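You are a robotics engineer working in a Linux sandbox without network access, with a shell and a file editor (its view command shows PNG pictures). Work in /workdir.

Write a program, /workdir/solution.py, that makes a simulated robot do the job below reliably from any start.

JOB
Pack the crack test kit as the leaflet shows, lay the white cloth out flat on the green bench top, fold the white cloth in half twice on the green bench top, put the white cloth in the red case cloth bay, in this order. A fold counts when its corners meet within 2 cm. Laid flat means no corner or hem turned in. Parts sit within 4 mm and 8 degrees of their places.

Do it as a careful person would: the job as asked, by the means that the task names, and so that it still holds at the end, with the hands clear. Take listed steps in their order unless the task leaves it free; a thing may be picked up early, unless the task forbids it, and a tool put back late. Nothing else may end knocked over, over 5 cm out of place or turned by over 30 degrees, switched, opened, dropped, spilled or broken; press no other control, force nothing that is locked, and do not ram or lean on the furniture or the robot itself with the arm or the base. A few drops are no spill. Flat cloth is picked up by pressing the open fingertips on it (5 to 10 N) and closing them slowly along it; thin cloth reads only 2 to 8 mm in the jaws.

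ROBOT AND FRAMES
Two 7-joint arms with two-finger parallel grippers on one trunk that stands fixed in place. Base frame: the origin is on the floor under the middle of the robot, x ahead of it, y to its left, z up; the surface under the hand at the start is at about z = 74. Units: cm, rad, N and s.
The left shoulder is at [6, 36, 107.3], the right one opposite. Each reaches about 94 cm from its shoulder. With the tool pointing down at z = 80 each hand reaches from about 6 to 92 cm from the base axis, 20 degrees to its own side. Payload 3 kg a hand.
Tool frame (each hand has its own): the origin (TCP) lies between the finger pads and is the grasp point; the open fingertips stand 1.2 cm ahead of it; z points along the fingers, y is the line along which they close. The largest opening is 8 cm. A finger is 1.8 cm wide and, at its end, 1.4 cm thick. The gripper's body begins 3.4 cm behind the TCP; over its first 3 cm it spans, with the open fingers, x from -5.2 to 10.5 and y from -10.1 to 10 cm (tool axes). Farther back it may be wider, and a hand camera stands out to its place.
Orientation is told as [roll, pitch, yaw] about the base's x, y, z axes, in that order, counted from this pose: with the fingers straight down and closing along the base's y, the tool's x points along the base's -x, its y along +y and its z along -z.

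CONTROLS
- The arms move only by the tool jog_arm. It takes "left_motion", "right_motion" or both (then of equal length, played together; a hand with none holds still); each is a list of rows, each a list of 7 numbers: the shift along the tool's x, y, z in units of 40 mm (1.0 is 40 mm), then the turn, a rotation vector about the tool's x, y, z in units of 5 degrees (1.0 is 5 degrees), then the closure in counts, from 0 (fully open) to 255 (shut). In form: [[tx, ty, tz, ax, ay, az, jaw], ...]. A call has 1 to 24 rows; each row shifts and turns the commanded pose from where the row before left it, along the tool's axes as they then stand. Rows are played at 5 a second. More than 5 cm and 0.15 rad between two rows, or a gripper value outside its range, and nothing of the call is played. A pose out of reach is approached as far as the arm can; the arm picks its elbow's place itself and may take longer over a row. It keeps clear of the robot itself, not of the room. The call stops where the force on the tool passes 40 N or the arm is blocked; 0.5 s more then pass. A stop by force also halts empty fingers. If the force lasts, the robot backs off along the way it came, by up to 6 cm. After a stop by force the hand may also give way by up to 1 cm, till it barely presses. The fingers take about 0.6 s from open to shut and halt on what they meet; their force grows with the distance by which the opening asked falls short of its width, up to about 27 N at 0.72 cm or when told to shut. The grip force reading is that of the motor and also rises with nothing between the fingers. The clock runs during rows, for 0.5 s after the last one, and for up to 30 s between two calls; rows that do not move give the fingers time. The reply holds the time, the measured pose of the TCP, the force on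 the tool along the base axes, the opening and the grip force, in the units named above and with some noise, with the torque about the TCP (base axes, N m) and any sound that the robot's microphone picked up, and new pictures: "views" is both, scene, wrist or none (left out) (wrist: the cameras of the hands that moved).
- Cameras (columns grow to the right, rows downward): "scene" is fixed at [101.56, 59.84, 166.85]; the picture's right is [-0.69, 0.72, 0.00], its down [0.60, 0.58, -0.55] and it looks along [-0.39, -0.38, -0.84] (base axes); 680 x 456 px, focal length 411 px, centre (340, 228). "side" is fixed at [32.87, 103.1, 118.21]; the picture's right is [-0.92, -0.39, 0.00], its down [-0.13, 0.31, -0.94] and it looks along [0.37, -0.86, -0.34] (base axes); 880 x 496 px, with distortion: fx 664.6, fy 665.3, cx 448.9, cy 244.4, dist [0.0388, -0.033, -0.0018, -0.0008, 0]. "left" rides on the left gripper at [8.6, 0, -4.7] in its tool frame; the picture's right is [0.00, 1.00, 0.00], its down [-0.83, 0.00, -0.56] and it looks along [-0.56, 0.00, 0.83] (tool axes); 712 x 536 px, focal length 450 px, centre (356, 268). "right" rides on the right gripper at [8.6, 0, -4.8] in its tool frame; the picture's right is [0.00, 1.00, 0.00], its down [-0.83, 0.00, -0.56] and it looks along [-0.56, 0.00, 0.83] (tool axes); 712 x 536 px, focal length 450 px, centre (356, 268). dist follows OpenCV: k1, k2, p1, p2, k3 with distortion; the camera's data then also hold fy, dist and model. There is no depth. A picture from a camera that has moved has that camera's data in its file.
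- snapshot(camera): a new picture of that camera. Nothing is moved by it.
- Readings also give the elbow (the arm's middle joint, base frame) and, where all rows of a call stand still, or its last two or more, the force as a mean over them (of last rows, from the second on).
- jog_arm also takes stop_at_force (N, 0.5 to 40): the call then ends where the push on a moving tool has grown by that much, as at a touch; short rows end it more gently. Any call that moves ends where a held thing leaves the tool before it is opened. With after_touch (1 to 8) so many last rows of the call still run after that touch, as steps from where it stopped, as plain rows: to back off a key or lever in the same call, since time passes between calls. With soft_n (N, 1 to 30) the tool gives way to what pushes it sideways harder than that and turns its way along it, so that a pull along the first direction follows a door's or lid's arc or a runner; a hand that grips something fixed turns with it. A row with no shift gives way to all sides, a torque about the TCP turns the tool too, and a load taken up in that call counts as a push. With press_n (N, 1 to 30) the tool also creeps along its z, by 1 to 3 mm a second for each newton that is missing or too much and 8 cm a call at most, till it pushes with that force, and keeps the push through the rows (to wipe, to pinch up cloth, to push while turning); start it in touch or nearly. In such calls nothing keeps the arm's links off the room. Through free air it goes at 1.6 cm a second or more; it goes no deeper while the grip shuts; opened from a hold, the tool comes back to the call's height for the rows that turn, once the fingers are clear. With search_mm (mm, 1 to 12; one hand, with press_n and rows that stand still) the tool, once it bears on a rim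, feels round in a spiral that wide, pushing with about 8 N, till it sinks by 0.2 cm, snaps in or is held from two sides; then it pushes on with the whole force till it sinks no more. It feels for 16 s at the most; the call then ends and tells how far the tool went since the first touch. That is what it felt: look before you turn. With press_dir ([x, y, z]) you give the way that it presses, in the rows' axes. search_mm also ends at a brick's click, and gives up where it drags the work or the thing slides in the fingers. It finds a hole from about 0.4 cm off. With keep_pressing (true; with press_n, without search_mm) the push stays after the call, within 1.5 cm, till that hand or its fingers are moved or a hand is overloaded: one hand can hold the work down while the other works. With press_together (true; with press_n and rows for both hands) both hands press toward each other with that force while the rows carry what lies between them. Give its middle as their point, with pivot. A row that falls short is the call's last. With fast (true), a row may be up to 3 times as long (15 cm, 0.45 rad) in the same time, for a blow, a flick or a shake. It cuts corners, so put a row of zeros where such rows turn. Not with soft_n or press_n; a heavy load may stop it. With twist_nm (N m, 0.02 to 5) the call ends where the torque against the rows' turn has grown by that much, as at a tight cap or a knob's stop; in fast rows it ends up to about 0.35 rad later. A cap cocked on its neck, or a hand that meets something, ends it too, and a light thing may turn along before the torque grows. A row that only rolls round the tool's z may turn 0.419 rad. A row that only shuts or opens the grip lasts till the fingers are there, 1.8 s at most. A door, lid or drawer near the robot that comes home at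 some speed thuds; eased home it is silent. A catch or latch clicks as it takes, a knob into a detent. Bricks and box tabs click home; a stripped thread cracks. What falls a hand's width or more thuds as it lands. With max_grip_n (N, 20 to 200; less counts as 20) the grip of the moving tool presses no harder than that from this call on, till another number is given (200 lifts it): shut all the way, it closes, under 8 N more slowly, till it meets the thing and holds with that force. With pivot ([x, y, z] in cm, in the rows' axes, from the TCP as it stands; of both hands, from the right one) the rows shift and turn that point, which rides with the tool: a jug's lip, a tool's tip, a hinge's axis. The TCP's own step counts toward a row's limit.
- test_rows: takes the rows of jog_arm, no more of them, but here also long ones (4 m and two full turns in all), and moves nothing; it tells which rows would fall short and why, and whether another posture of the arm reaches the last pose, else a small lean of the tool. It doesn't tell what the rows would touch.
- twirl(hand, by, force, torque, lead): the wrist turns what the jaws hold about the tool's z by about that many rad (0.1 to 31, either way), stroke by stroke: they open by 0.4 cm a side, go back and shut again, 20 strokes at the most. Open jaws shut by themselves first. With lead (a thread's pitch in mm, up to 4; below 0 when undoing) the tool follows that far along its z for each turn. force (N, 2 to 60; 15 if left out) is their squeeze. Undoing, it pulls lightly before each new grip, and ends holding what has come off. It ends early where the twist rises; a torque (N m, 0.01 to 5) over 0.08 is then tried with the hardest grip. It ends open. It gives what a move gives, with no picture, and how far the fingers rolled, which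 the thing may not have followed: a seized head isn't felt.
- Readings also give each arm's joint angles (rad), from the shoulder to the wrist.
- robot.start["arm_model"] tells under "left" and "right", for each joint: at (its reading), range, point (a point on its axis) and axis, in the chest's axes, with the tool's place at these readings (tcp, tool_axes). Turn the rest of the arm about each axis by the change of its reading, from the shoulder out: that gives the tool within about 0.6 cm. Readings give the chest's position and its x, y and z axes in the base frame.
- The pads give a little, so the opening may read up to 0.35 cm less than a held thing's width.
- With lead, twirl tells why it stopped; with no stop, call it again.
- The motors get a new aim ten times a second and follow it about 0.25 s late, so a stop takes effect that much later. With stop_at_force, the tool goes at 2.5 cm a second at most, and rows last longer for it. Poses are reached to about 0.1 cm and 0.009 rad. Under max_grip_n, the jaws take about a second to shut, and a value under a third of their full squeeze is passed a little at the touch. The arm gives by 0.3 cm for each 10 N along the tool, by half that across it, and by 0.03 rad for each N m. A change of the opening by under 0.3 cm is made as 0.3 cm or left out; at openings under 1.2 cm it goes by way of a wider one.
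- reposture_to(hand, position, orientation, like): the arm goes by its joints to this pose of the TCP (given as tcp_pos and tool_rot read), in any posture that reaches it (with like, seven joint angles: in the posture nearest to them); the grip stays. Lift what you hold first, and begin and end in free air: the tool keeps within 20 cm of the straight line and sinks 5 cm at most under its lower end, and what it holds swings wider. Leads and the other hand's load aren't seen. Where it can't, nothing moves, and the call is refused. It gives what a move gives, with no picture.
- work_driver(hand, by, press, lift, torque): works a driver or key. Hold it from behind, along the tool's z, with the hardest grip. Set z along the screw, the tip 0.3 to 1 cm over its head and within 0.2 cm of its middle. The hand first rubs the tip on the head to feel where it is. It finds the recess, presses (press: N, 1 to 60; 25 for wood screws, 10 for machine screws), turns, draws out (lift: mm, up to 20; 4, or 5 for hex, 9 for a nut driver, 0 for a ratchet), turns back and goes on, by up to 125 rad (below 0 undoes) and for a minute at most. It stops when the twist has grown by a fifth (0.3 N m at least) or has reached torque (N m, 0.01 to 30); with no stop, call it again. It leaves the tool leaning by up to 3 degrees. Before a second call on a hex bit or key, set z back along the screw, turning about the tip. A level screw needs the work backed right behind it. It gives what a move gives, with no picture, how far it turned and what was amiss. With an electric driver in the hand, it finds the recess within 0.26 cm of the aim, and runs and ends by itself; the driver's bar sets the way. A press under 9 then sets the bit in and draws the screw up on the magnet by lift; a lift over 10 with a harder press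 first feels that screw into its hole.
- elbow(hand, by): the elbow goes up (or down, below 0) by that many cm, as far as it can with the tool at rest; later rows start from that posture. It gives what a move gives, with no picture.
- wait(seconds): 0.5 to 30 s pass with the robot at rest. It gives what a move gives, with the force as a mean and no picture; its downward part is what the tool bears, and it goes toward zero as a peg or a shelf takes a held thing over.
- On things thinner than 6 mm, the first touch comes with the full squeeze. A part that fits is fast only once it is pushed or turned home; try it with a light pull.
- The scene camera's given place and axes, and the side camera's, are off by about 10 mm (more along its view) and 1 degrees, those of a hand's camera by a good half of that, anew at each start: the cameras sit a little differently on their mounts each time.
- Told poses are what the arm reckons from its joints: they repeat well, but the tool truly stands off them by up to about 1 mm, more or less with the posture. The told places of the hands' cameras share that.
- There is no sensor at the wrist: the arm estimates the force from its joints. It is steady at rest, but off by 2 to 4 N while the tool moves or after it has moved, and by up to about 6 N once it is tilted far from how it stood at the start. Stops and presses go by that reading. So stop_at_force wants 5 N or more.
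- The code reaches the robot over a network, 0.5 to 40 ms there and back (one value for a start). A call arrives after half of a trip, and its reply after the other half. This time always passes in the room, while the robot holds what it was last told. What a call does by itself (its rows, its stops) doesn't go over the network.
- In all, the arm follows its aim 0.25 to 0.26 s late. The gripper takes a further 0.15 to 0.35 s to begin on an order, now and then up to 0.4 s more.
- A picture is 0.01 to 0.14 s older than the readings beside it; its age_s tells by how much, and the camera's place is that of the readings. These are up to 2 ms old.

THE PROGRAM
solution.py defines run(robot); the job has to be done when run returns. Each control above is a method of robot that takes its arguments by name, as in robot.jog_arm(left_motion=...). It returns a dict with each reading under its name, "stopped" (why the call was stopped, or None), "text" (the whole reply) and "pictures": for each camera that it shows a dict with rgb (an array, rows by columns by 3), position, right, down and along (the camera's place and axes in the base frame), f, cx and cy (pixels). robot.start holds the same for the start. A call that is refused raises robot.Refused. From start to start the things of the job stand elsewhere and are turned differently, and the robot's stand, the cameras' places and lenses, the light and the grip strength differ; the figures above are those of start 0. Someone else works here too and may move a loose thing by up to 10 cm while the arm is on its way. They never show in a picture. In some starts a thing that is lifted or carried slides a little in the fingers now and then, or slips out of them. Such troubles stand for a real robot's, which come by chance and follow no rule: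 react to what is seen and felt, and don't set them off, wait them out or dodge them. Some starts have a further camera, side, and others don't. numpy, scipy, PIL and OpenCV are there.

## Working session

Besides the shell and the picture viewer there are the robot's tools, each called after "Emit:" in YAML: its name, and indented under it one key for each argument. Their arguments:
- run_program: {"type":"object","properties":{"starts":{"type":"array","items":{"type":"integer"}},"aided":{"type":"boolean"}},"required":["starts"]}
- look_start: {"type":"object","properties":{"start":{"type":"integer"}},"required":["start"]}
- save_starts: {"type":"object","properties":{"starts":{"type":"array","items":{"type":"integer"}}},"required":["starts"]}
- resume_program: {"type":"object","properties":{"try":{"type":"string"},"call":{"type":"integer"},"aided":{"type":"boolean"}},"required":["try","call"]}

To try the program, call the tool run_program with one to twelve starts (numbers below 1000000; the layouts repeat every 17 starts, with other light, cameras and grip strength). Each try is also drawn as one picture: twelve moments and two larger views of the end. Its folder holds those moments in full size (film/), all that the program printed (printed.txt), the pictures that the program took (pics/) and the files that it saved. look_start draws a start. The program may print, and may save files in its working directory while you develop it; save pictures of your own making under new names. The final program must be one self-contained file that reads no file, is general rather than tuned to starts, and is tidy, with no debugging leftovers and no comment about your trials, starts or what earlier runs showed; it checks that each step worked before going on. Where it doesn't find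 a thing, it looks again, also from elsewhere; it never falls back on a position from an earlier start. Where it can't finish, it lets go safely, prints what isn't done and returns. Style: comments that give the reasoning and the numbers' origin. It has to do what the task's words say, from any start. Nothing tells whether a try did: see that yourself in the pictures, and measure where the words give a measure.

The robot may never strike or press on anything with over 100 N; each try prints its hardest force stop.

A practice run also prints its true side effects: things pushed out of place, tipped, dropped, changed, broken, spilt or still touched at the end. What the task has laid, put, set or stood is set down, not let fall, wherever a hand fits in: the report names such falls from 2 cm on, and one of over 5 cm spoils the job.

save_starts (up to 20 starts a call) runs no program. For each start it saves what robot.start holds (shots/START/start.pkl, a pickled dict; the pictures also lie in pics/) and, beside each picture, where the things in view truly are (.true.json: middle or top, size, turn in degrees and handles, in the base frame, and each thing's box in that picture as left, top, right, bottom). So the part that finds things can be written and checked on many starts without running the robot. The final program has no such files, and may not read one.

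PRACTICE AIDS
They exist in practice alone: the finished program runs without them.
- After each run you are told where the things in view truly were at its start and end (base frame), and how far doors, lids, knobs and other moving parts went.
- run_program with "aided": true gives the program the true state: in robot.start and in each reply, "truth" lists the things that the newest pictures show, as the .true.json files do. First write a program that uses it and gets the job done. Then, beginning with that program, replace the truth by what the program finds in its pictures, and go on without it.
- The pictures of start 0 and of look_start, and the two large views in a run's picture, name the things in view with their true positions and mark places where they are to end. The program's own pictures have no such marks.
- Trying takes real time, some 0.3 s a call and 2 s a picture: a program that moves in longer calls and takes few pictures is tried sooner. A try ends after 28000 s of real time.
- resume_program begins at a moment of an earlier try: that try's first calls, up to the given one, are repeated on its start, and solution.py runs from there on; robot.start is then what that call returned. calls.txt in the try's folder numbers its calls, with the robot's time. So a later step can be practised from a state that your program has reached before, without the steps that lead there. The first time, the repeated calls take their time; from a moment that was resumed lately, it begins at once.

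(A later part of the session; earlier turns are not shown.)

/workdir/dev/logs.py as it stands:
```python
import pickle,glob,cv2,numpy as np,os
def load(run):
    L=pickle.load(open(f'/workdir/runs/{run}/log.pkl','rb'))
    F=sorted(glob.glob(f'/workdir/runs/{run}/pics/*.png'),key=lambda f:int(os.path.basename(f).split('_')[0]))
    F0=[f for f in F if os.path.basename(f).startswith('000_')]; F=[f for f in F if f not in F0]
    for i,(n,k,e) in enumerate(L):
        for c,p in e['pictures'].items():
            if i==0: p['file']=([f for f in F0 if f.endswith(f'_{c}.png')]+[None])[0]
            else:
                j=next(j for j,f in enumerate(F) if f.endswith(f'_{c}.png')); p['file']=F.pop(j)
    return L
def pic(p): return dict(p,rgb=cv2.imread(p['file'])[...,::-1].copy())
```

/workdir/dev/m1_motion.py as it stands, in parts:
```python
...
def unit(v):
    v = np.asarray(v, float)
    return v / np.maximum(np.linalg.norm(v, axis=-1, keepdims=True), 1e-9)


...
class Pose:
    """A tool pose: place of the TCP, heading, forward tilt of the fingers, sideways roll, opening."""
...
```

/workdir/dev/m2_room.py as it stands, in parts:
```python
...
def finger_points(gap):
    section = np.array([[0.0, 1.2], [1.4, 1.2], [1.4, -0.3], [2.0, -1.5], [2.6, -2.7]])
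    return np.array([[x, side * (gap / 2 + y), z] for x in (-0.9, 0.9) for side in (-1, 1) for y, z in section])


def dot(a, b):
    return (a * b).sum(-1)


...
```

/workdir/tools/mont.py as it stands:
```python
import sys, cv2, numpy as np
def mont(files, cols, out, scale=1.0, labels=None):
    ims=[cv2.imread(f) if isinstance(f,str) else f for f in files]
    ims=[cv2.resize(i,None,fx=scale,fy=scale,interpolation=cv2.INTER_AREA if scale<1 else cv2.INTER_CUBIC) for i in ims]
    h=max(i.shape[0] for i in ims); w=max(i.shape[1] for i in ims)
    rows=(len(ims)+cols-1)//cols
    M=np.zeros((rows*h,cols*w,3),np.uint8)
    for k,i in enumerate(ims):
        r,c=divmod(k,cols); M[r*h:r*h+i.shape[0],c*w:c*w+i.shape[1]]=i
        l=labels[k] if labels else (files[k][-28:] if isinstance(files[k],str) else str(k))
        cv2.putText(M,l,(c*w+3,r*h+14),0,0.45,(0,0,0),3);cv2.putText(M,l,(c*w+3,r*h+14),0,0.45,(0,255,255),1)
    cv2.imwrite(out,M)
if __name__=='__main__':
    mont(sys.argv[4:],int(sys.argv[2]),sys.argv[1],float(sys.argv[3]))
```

```bash
cd /workdir; cat dev/geom.py; echo ------; cat dev/offcal.py 2>/dev/null || cat offcal.py; ls; ls dev runs
```

```text
import sys; sys.path.insert(0,'/workdir/dev')
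from offcal import *
from scipy.ndimage import map_coordinates
from mont import mont
def proj(pic,c,P):
    o,C=cam(pic,c); Q=(P-o)@C
    return pic['f']*Q[:,:2]/Q[:,2:]+[pic['cx']-.5,pic['cy']-.5]
def snap(pic,uv,n,reach):
    im=pic.setdefault('f32',cv2.GaussianBlur(pic['rgb'].astype('f4'),(0,0),0.7))
    s=np.arange(-reach-1,reach+1.01,0.25)
    X=(uv[:,None]+n[:,None]*s[None,:,None]).astype('f4')
    p=cv2.remap(im,X[...,0],X[...,1],cv2.INTER_CUBIC)
    g=np.linalg.norm(p[:,4:]-p[:,:-4],axis=2); s=s[2:-2]
    k=g[:,1:-1].argmax(1)+1; i=np.arange(len(k))
    a,b,c=g[i,k-1],g[i,k],g[i,k+1]
    d=s[k]+0.25*0.5*(a-c)/np.minimum(a-2*b+c,-1e-6)
    ok=(b>6)&(b>=a)&(b>=c)&(uv[:,0]>6)&(uv[:,0]<705)&(uv[:,1]>6)&(uv[:,1]<529)&~((uv[:,1]>395)&((uv[:,0]<185)|(uv[:,0]>515)))
    return uv+n*d[:,None],ok
def circ(x,y,z,r,n=60):
    a=np.arange(n)*2*np.pi/n
    return np.c_[x+r*np.cos(a),y+r*np.sin(a),z+0*a],np.c_[-np.sin(a),np.cos(a),0*a]
def rect(x,y,z,a,b,m=0.2):
    P=[];T=[]
    for s in(-1,1):
        for t in np.linspace(-1,1,14): 
            P.append((x+s*a,y+t*(b-m),z));T.append((0,1,0)); P.append((x+t*(a-m),y+s*b,z));T.append((1,0,0))
    return np.array(P),np.array(T,float)
def model(g):
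    px,py,dy,r,z,tx,ta,tb,z2,x1,y1,r1,x2,r2,x3,a3,b3=g
    L=[circ(px,py+k*dy,z,r) for k in(-1,0,1)]+[rect(tx,py+k*dy,z,ta,tb) for k in(-1,0,1)]+[circ(x1,y1,z2,r1),circ(x2,y1,z2,r2),rect(x3,y1,z2,a3,b3)]
    return np.vstack([l[0] for l in L]),np.vstack([l[1] for l in L])
if __name__=='__main__':
    V=[S[i][3] for i in range(8)]
    x=np.r_[np.load('dev/cal2_left.npy'),67.35,30.9,9.5,2.7,78,63.5,.6,2.25,76.4,59.55,18.6,1.68,53.4,1.92,44.6,4.1,1.4]
    for reach in(3,2,1.5,1.5):
        P,T=model(x[6:]); O=[]
        for v in V:
            uv=proj(v,x[:6],P); t=proj(v,x[:6],P+.01*T)-uv; n=np.c_[-t[:,1],t[:,0]]/np.linalg.norm(t,axis=1)[:,None]
            q,ok=snap(v,uv,n,reach); O.append((q,n,ok))
        def res(x):
            P,_=model(x[6:]); return np.concatenate([((proj(v,x[:6],P)-q)*n).sum(1)[ok] for v,(q,n,ok) in zip(V,O)])
        x=least_squares(res,x,loss='cauchy',f_scale=0.5).x
        r=res(x); print(len(r),np.median(abs(r)),x[:3],np.degrees(x[3:6]))
    print(dict(zip('px,py,dy,r,z,tx,ta,tb,z2,x1,y1,r1,x2,r2,x3,a3,b3'.split(','),np.round(x[6:],3).tolist())))
    P,_=model(x[6:])
    for v,(q,n,ok) in zip(V,O):
        r=((proj(v,x[:6],P)-q)*n).sum(1)[ok]; s=np.linalg.lstsq(n[ok],np.clip(r,-1.5,1.5),rcond=None)[0]; print(ok.sum(),s)
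------
import pickle,sys,numpy as np,cv2
sys.path.insert(0,'/workdir/dev'); sys.path.insert(0,'/workdir/tools')
from base import *
from scipy.optimize import least_squares
S=pickle.load(open('/workdir/runs/003_start2/shots.pkl','rb'))
def cam(pic,c):
    C=np.array([pic['right'],pic['down'],pic['along']]).T
    return pic['position']+C@c[:3], C@Rot.from_rotvec(c[3:]).as_matrix()
def ortho(pic,c,z,x0,x1,y0,y1,k):
    o,C=cam(pic,c)
    X,Y=np.meshgrid(np.arange(x0,x1,1/k),np.arange(y0,y1,1/k),indexing='ij')
    P=(np.stack([X,Y,0*X+z],-1)-o)@C
    return cv2.remap(pic['rgb'],(pic['f']*P[...,0]/P[...,2]+pic['cx']-.5).astype('f4'),(pic['f']*P[...,1]/P[...,2]+pic['cy']-.5).astype('f4'),cv2.INTER_CUBIC)
if __name__=='__main__':
  for h in('left','right'):
    V=[s[3] for s in S if s[0]==h]
    sift=cv2.SIFT_create(contrastThreshold=0.015)
    m=np.full((536,712),255,np.uint8); m[395:,:190]=0; m[395:,515:]=0
    F=[sift.detectAndCompute(cv2.cvtColor(v['rgb'],cv2.COLOR_RGB2GRAY),m) for v in V]
    M=[]
    for i in range(len(V)):
        for j in range(i):
            for a,b in cv2.BFMatcher().knnMatch(F[i][1],F[j][1],k=2):
                if a.distance<0.75*b.distance: M.append((i,j,*F[i][0][a.queryIdx].pt,*F[j][0][a.trainIdx].pt))
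    M=np.array(M); I=M[:,0].astype(int);J=M[:,1].astype(int)
    def res(c):
        cs=[cam(v,c) for v in V]; O=np.array([x[0] for x in cs]);C=np.array([x[1] for x in cs])
        def ray(I,uv): 
            d=np.einsum('nij,nj->ni',C[I],np.c_[(uv+0.25-[356,268])/450.5,np.ones(len(I))]); return d/np.linalg.norm(d,axis=1)[:,None]
        a,b=ray(I,M[:,2:4]),ray(J,M[:,4:6]); n=np.cross(a,b); n/=np.linalg.norm(n,axis=1)[:,None]
        return (n*(O[I]-O[J])).sum(1)
    c=np.zeros(6)
    for fs in(0.5,0.15,0.05): c=least_squares(res,c,loss='cauchy',f_scale=fs,x_scale=[1,1,1,.02,.02,.02]).x
    r=res(c); print(h,len(r),(abs(r)<0.1).sum(),np.median(abs(r)),c[:3],np.degrees(c[3:]))
    np.save(f'/workdir/dev/cal2_{h}.npy',c)
dev
pics
runs
shots
solution.py
start0
tools
view
dev:
base.py
cal2_left.npy
cal2_right.npy
e_fold1.py
e_lay.py
e_mid.py
e_wipe.py
e_xfold.py
geom.py
logs.py
m1_motion.py
m2_room.py
offcal.py
t1.py
t_log.py
t_pack.py
t_pack2.py
t_util.py
test_plan.py

runs:
002_start2
003_start2
004_start2
005_start2
006_start2
007_start2
008_start2
009_start2
010_start2
011_start0
011_start1
011_start3
011_start5
011_start6
011_start7
012_start17
012_start18
012_start20
012_start21
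012_start22
012_start24
012_start25
012_start26
012_start27
012_start28
012_start30
012_start31
013_start2
014_start2
015_start2
016_start2
017_start2
018_start2
019_start2
020_start2
021_start2
022_start1
022_start18
022_start2
022_start20
022_start22
022_start24
022_start27
022_start3
022_start31
022_start5
022_start6
022_start7
023_start2
024_start2
025_start2
026_start2
027_start2
028_start2
029_start2
030_start2
031_start2
032_start2
033_start2
034_start2
035_start2
036_start2
037_start2
038_start2
039_start2
040_start2
041_start2
042_start2
043_start2
```

```bash
cd /workdir; cat tools/mont.py; cat tools/last.sh; ls runs/012_start17 runs/012_start17/pics; ls shots/0 shots/0/pics
```

```text
import sys, cv2, numpy as np
def mont(files, cols, out, scale=1.0, labels=None):
    ims=[cv2.imread(f) if isinstance(f,str) else f for f in files]
    ims=[cv2.resize(i,None,fx=scale,fy=scale,interpolation=cv2.INTER_AREA if scale<1 else cv2.INTER_CUBIC) for i in ims]
    h=max(i.shape[0] for i in ims); w=max(i.shape[1] for i in ims)
    rows=(len(ims)+cols-1)//cols
    M=np.zeros((rows*h,cols*w,3),np.uint8)
    for k,i in enumerate(ims):
        r,c=divmod(k,cols); M[r*h:r*h+i.shape[0],c*w:c*w+i.shape[1]]=i
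        l=labels[k] if labels else (files[k][-28:] if isinstance(files[k],str) else str(k))
        cv2.putText(M,l,(c*w+3,r*h+14),0,0.45,(0,0,0),3);cv2.putText(M,l,(c*w+3,r*h+14),0,0.45,(0,255,255),1)
    cv2.imwrite(out,M)
if __name__=='__main__':
    mont(sys.argv[4:],int(sys.argv[2]),sys.argv[1],float(sys.argv[3]))
#!/bin/bash
# last.sh cols scale count : montage of the last pictures of the newest run
cd /workdir; r=$(ls -d runs/* | tail -1); echo $r; tail -1 $r/calls.txt; date
python tools/mont.py view/a.png $1 $2 $(ls $r/pics/*.png | tail -$3)
runs/012_start17:
calls.txt
film
film.png
log.pkl
pics
printed.txt
solution.py

runs/012_start17/pics:
000_left.json
000_left.png
000_right.json
000_right.png
000_scene.json
000_scene.png
000_side.json
000_side.png
002_left.json
002_left.png
005_left.json
005_left.png
007_left.json
007_left.png
010_left.json
010_left.png
012_left.json
012_left.png
014_left.json
014_left.png
017_left.json
017_left.png
019_left.json
019_left.png
020_left.json
020_left.png
021_scene.json
021_scene.png
023_left.json
023_left.png
026_left.json
026_left.png
029_left.json
029_left.png
038_left.json
038_left.png
043_left.json
043_left.png
046_left.json
046_left.png
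047_scene.json
047_scene.png
049_left.json
049_left.png
052_left.json
052_left.png
055_left.json
055_left.png
061_left.json
061_left.png
066_left.json
066_left.png
069_left.json
069_left.png
070_scene.json
070_scene.png
072_left.json
072_left.png
075_left.json
075_left.png
078_left.json
078_left.png
083_left.json
083_left.png
088_left.json
088_left.png
091_left.json
091_left.png
092_scene.json
092_scene.png
094_left.json
094_left.png
097_left.json
097_left.png
100_left.json
100_left.png
106_left.json
106_left.png
111_left.json
111_left.png
113_left.json
113_left.png
114_scene.json
114_scene.png
116_left.json
116_left.png
119_left.json
119_left.png
122_left.json
122_left.png
129_left.json
129_left.png
134_left.json
134_left.png
136_left.json
136_left.png
137_scene.json
137_scene.png
140_left.json
140_left.png
143_left.json
143_left.png
146_left.json
146_left.png
154_left.json
154_left.png
158_left.json
158_left.png
shots/0:
pics
start.pkl

shots/0/pics:
000_left.json
000_left.png
000_left.true.json
000_right.json
000_right.png
000_right.true.json
000_scene.json
000_scene.png
000_scene.true.json
000_side.json
000_side.png
000_side.true.json
```

View /workdir/start0/pics/000_scene.png

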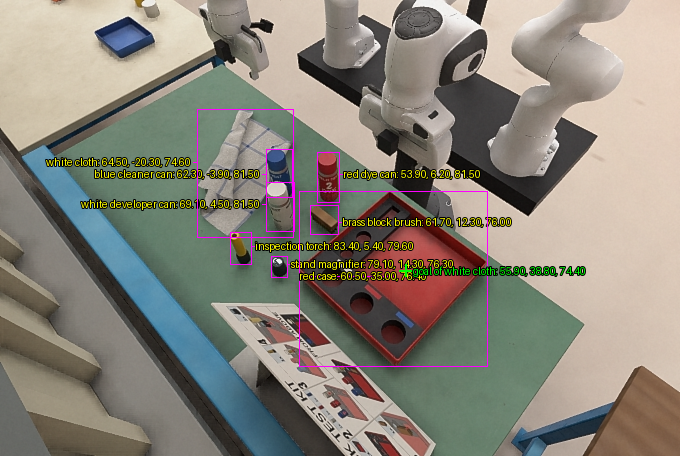

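```bash
cd /workdir; python - <<'E'
import json,numpy as np,pickle
for s in range(17):
    T={}
    for c in ('scene','left','right'):
        j=json.load(open(f'shots/{s}/pics/000_{c}.true.json'))
        L=j if isinstance(j,list) else j.get('things',j)
        for t in L: T[t['name']]=t
    c=np.array(T['red case']['centre'][:2])
    st=pickle.load(open(f'shots/{s}/start.pkl','rb'))
    print(s,c,' '.join('%s(%.0f,%.0f)'%(n.split()[0][:3]+n.split()[-1][:2],*(np.array(t['centre'][:2])-c)) for n,t in sorted(T.items()) if 'centre' in t and n!='red case'), np.round(st['pictures']['scene']['position']), 'side' in st['pictures'])
print(T['white cloth']); print(T['test kit leaflet'])
E
python tools/mont.py view/a.png 3 0.75 runs/012_start28/pics/0{02,05,07,10,12,14,17,19,20}_left.png 2>&1 | tail -1; ls runs/012_start28/pics | head -40 | tr '\n' ' '
```

```text
0 [60.5 35. ] bluca(2,-39) brabr(1,-23) insto(23,-30) redca(-7,-29) stama(19,-21) whicl(4,-55) whica(9,-30) [102.  60. 167.] True
1 [55.5 25. ] bluca(-11,-23) brabr(-15,-41) insto(-2,-41) redca(4,-30) stama(11,-21) tesle(29,9) whicl(0,-60) whica(13,-34) [ 21.  76. 149.] True
2 [55.5 30. ] bluca(7,-31) brabr(-13,-41) insto(16,-21) redca(-2,-24) stama(-0,-37) tesle(31,3) whicl(5,-55) whica(-11,-29) [ 98. -48. 159.] True
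3 [50.5 20. ] bluca(-13,-31) brabr(-8,-37) insto(21,-26) redca(7,-23) stama(-1,-24) tesle(28,8) whicl(1,-56) whica(6,-32) [ 84. -64. 161.] True
4 [55.5 30. ] bluca(-13,-30) brabr(-3,-34) insto(20,-25) redca(-4,-23) stama(9,-32) tesle(31,0) whicl(7,-60) whica(7,-25) [ 98. -33. 169.] True
5 [55.5 35. ] bluca(6,-27) brabr(-9,-24) insto(-1,-24) redca(11,-36) stama(-17,-20) tesle(30,-1) whicl(4,-63) whica(-11,-33) [102.  50. 158.] True
6 [60.5 35. ] bluca(-6,-25) brabr(-11,-39) insto(3,-26) redca(-18,-28) stama(-2,-34) tesle(31,6) whicl(2,-63) whica(17,-28) [  4.  71. 146.] True
7 [55.5 25. ] bluca(-1,-26) brabr(-10,-22) insto(7,-25) redca(14,-29) stama(22,-31) tesle(28,8) whicl(6,-62) whica(14,-20) [102. -50. 160.] True
8 [65.5 35. ] bluca(-12,-22) brabr(-15,-35) insto(6,-29) redca(-2,-27) stama(12,-37) whicl(-0,-57) whica(-3,-35) [105. 139. 184.] True
9 [60.5 35. ] bluca(1,-24) brabr(-12,-25) insto(28,-33) redca(19,-23) stama(7,-32) whicl(2,-62) whica(11,-24) [ 97. -56. 151.] True
10 [50.5 25. ] bluca(-4,-27) brabr(-15,-22) insto(-5,-19) redca(-14,-36) stama(4,-36) tesle(30,11) whicl(7,-61) whica(9,-23) [ 28. -70. 157.] True
11 [60.5 20. ] bluca(-8,-21) brabr(15,-24) insto(-16,-33) redca(14,-36) stama(-6,-32) tesle(30,5) whicl(5,-57) whica(7,-26) [ 99.  36. 169.] True
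12 [60.5 35. ] bluca(-6,-36) brabr(-5,-29) insto(25,-26) redca(-6,-21) stama(4,-31) whicl(1,-60) whica(15,-23) [109. -29. 167.] True
13 [50.5 20. ] bluca(-14,-25) brabr(-1,-36) insto(15,-22) redca(-0,-25) stama(19,-34) tesle(29,7) whicl(-0,-58) whica(27,-21) [  8. 104. 158.] True
14 [45.5 35. ] bluca(2,-25) brabr(-7,-32) insto(1,-40) redca(-17,-40) stama(-14,-28) tesle(29,10) whicl(6,-58) whica(12,-26) [ 91. -18. 172.] True
15 [55.5 40. ] bluca(-4,-22) brabr(15,-32) insto(10,-21) redca(1,-36) stama(-7,-32) whicl(5,-58) whica(21,-24) [ 12.  92. 144.] True
16 [60.5 30. ] bluca(-14,-32) brabr(13,-21) insto(-6,-40) redca(2,-24) stama(10,-38) tesle(30,9) whicl(3,-61) whica(19,-31) [107. -46. 159.] True
{'name': 'white cloth', 'centre': [63.9, -31.1, 74.6], 'corners': [[84.8, -17.4, 74.1], [48.7, -23.2, 74.7], [46.4, -46.5, 75.4], [83.8, -28.3, 74.7]], 'top_z': 76.4, 'own_corners': [[52.7, -28.3, 74.2], [43.5, -43.4, 74.1], [76.5, -37.0, 74.1], [84.8, -17.4, 74.1]], 'lies_open': 0.54, 'box': [61, 0, 437, 343]}
{'name': 'test kit leaflet', 'centre': [91.0, 38.6, 87.3], 'size': [42.0, 19.3, 26.5], 'yaw': -89.0, 'tilt': 0, 'foot_top_z': [74.0, 100.5], 'box': [704, 405, 712, 438]}

000_left.json 000_left.png 000_right.json 000_right.png 000_scene.json 000_scene.png 000_side.json 000_side.png 002_left.json 002_left.png 004_left.json 004_left.png 007_left.json 007_left.png 009_left.json 009_left.png 012_left.json 012_left.png 014_left.json 014_left.png 016_left.json 016_left.png 019_left.json 019_left.png 020_left.json 020_left.png 021_scene.json 021_scene.png 023_left.json 023_left.png 026_left.json 026_left.png 029_left.json 029_left.png 035_left.json 035_left.png 040_left.json 040_left.png 043_left.json 043_left.png 
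```

```bash
cd /workdir; python tools/mont.py view/a.png 3 0.7 $(ls runs/012_start28/pics/*_left.png | sed -n 2,10p)
```

```text
(no output)
```

View /workdir/view/a.png

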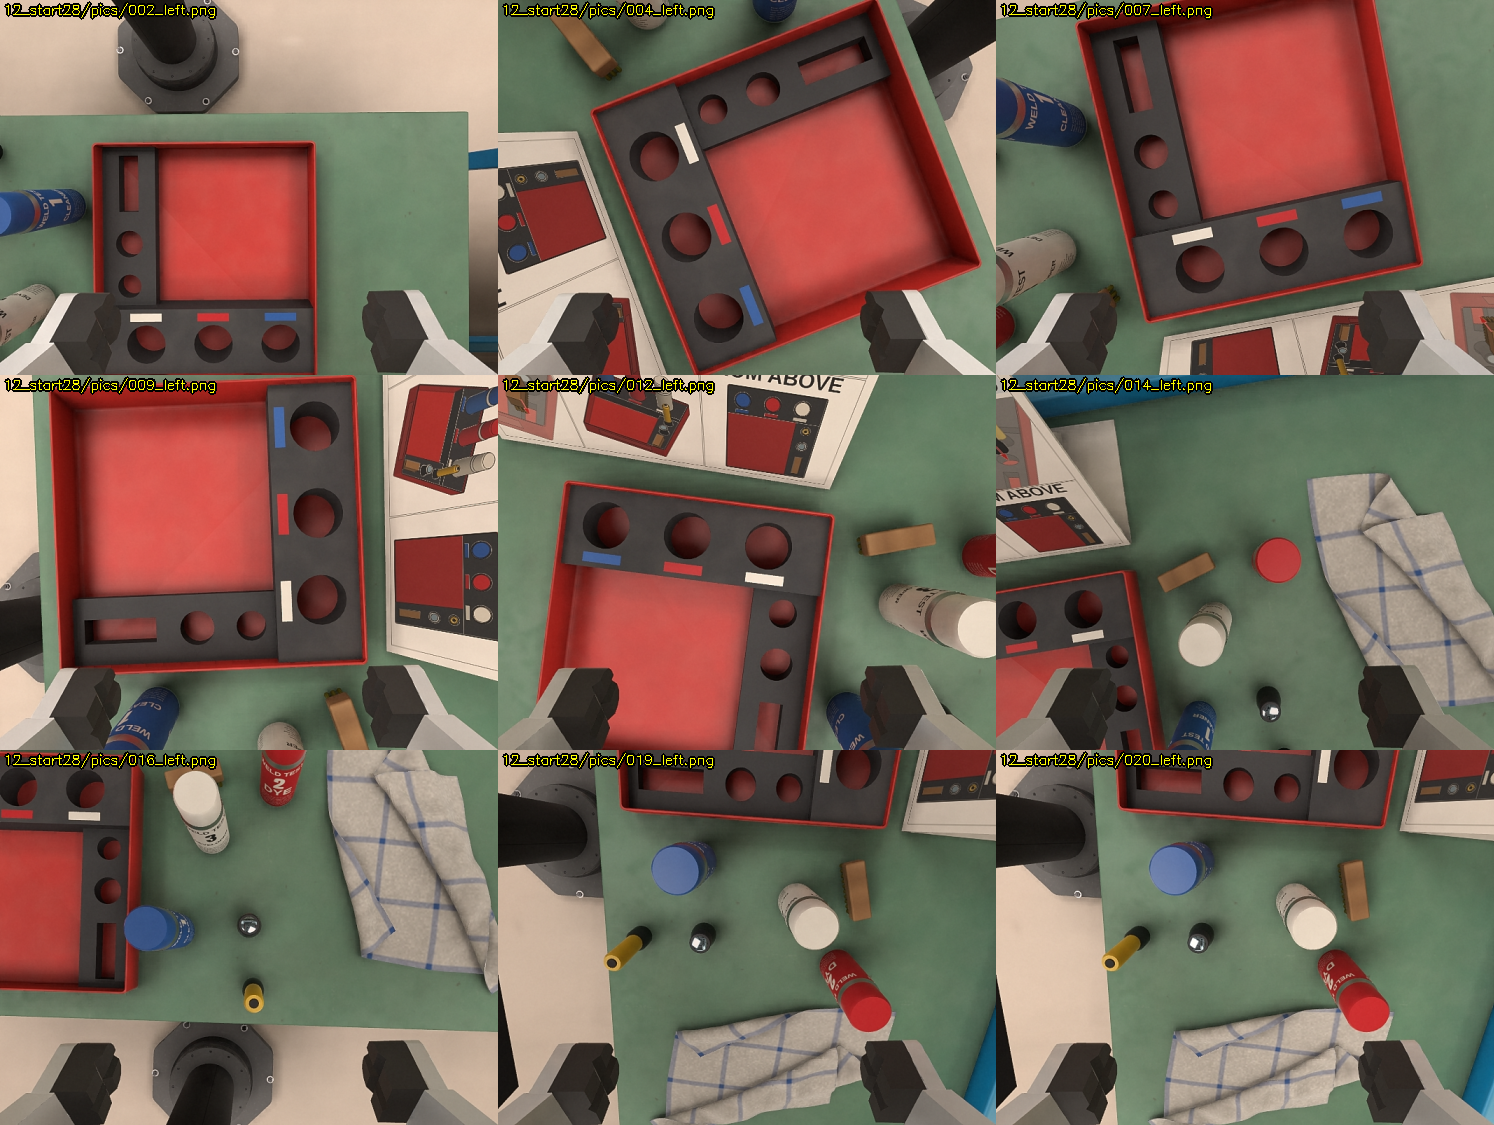

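```bash
cd /workdir; cat > dev/m3_vision.py <<'E'


# ---------------------------------------------------------------- pictures

# Colours as ranges of (red - green, blue - green, brightness), in logarithms and counted from the
# bench top in the same picture, which takes out the light's and the camera's cast.
ANY = (-9.0, 9.0)
COLOURS = {"bench": ((-0.16, 0.12), (-0.14, 0.11), (-0.85, 0.5)),
           "red": ((0.75, 9.0), (-0.2, 9.0), ANY),
           "blue": ((-9.0, 0.4), (0.36, 9.0), ANY),
           "yellow": (ANY, (-9.0, -0.6), ANY),
           "wood": ((0.33, 0.8), (-0.55, -0.04), (-0.8, 0.7)),
           "white": ((0.13, 0.45), (0.0, 0.36), (-0.2, 9.0)),
           "foam": ((0.1, 0.5), (0.03, 0.36), (-9.0, -0.15)),
           "black": ((-0.2, 0.5), (-0.2, 0.45), (-9.0, -0.8))}


class Camera:
    """What is learnt about a hand's camera: how it sits off its told place (shift and turn, in its
    own axes), and the colour in which it sees the bench."""

    def __init__(self):
        self.mount = np.zeros(6)
        self.bench = None


class View:
    """One picture, with the pose of the hand that took it."""

    def __init__(self, picture, camera, hand_pose):
        self.picture, self.camera, self.hand_pose = picture, camera, hand_pose
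        self.sharp = cv2.GaussianBlur(picture["rgb"].astype(np.float32), (0, 0), 0.7)
        red, green, blue = np.moveaxis(np.log(cv2.GaussianBlur(self.sharp, (0, 0), 0.9) + 4), -1, 0)
        tones = np.stack([red - green, blue - green, (red + green + blue) / 3], -1)
        greenish = (tones[..., 0] < -0.08) & (tones[..., 1] < 0.02) & (tones[..., 1] > -0.6)
        if greenish.mean() > 0.08 or camera.bench is None:
            camera.bench = np.median(tones[greenish] if greenish.any() else tones[0], axis=0)
        self.tones = tones - camera.bench
        self.maps = {"free": self._beside_fingers()}

    def _beside_fingers(self):
        free = np.zeros(self.sharp.shape[:2], np.uint8)
        free[3:-3, 3:-3] = 1
        pose = self.hand_pose
        for finger in finger_points(pose.gap).reshape(2, 2, -1, 3).swapaxes(0, 1):
            corners = self.project(pose.p + finger.reshape(-1, 3) @ pose.axes.T)
            hull = cv2.convexHull(np.clip(corners, -3000, 3000).astype(np.int32))
            cv2.fillConvexPoly(free, hull, 0)
            cv2.polylines(free, [hull], True, 0, 50)
        return free.astype(np.float32)

    def frame(self, mount=None):
        mount = self.camera.mount if mount is None else mount
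        axes = np.array([self.picture[name] for name in ("right", "down", "along")]).T
        return self.picture["position"] + axes @ mount[:3], axes @ Rotation.from_rotvec(mount[3:]).as_matrix()

    @property
    def eye(self):
        return self.frame()[0]

    def project(self, points, mount=None):
        eye, axes = self.frame(mount)
        local = (points - eye) @ axes
        centre = np.array([self.picture["cx"], self.picture["cy"]]) - 0.5
        return self.picture["f"] * local[..., :2] / np.maximum(local[..., 2:], 0.1) + centre

    def map(self, colour):
        """How far each pixel has that colour, from 0 to 1."""
        if colour not in self.maps:
            low, high = np.array(COLOURS[colour], np.float32).T
            inside = np.minimum(self.tones - low, high - self.tones) / np.float32([0.08, 0.08, 0.2])
            self.maps[colour] = np.clip(inside.min(-1) + 0.5, 0, 1) * self.maps["free"]
        return self.maps[colour]

    def read(self, pixels, colour):
        column, row = (np.clip(np.rint(pixels[..., i]), 0, self.sharp.shape[1 - i] - 1).astype(int) for i in (0, 1))
        return self.map(colour)[row, column]

    def snap(self, points, tangents, reach):
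        """For points of a model's edges, the picture's edges within reach cm across them.
        Returns their pixels, the normals, which points are in view and which have found an edge."""
        pixels = self.project(points)
        along = unit(self.project(points + 0.01 * tangents) - pixels)
        normals = along[:, ::-1] * [-1, 1]
        reach = np.clip(reach * self.picture["f"] / np.linalg.norm(points - self.eye, axis=1), 1.5, 30.0)[:, None]
        offsets = np.arange(-reach.max() - 1, reach.max() + 1.01, 0.25)
        line = np.clip(pixels[:, None] + normals[:, None] * offsets[:, None], -9, 9999).astype(np.float32)
        profile = cv2.remap(self.sharp, line[..., 0], line[..., 1], cv2.INTER_CUBIC, borderMode=cv2.BORDER_REPLICATE)
        slope, offsets = np.linalg.norm(profile[:, 4:] - profile[:, :-4], axis=2), offsets[3:-3]
        before, here, after = slope[:, :-2], slope[:, 1:-1], slope[:, 2:]
        # A step of 5 grey levels a pixel stands out of the grain; of two edges the nearer is preferred.
        merit = (here > 5) * (here >= before) * (here >= after) * np.sqrt(here) * np.maximum(1.3 - (offsets / reach) ** 2, 0)
        best = np.arange(len(points)), merit.argmax(1)
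        shift = offsets[best[1]] + 0.125 * (before - after)[best] / np.minimum((before - 2 * here + after)[best], -1e-3)
        in_view = self.read(pixels, "free") > 0
        return pixels + normals * shift[:, None], normals, in_view, in_view & (merit[best] > 0)


def fit_edges(views, edges, guess, spread, reaches=(0.6, 0.3, 0.15, 0.1), mount=lambda x: None):
    """Fits the numbers x of a model, edges(x, eye) -> (points, tangents), to the pictures' edges.
    spread is how far each number may be off. Returns x and the share of the edges that were found."""
    x = guess = np.array(guess, float)
    for reach in reaches:
        found = []
        for view in views:
            points, tangents, shown = edges(x, view.eye)
            pixels, normals, in_view, hit = view.snap(points, tangents, reach, mount(x))
            found.append((view, hit & shown, pixels, normals, (in_view & shown).sum()))

        def misses(x):
            return np.concatenate([dot(view.project(edges(x, view.eye)[0], mount(x)) - pixels, normals)[hit]
                                   for view, hit, pixels, normals, _ in found])

        x = least_squares(lambda x: np.r_[misses(x), (x - guess) / spread], x, x_scale=spread, loss="cauchy",
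                          f_scale=max(0.7, 6 * reach), max_nfev=12).x
    return x, (np.abs(misses(x)) < 1.3).sum() / max(sum(count for *_, count in found), 25)
E
python - <<'E'
import re
s=open('/workdir/dev/m3_vision.py').read()
s=s.replace("def snap(self, points, tangents, reach):","def snap(self, points, tangents, reach, mount=None):").replace("pixels = self.project(points)\n        along = unit(self.project(points + 0.01 * tangents) - pixels)","pixels = self.project(points, mount)\n        along = unit(self.project(points + 0.01 * tangents, mount) - pixels)")
open('/workdir/dev/m3_vision.py','w').write(s)
E
cat > dev/off.py <<'E'
import sys,glob,time; sys.path.insert(0,'/workdir/dev'); sys.path.insert(0,'/workdir/tools')
from logs import load,pic
from mont import mont
for f in sorted(glob.glob('/workdir/dev/m[0-9]*_*.py')): exec(compile(open(f).read(),f,'exec'))
np.set_printoptions(precision=2,suppress=True,linewidth=170)
def shots(run,h='left'):
    """(index, picture, hand pose, truth) for each picture of that hand"""
    L=load(run); out=[]; last=None
    for i,(n,k,e) in enumerate(L):
        if h+'_tcp_pos' in e: last=e
        if h in e['pictures'] and e['pictures'][h].get('file'):
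            r,p,y=last[h+'_tool_rot']
            out.append((i,e['pictures'][h],Pose(np.array(last[h+'_tcp_pos']),y,-p,r,last[h+'_width']),{t['name']:t for t in e.get('truth',[])}))
    return out
def mk(s,cam): return View(pic(s[1]),cam,s[2])
PAL=dict(bench=(0,130,0),red=(0,0,255),blue=(255,0,0),yellow=(0,255,255),wood=(0,110,200),white=(255,255,255),foam=(110,110,110),black=(200,0,200))
def classes(v):
    im=np.zeros(v.sharp.shape,np.float32)
    for c,col in PAL.items():
        m=v.map(c)[...,None]; im=im*(1-m)+m*np.float32(col)
    return im.astype(np.uint8)
def bgr(v): return v.picture['rgb'][...,::-1].copy()
E
python - <<'E'
exec(open('/workdir/dev/off.py').read())
ims=[]
for s,idx in [(17,6),(18,7),(20,11),(22,5),(24,30),(25,36)]:
    S=shots(f'012_start{s}'); cam=Camera(); mk(S[1],cam); v=mk(S[idx],cam); ims+=[bgr(v),classes(v)]
mont(ims,4,'/workdir/view/a.png',.55)
E
```

```text
(no output)
```

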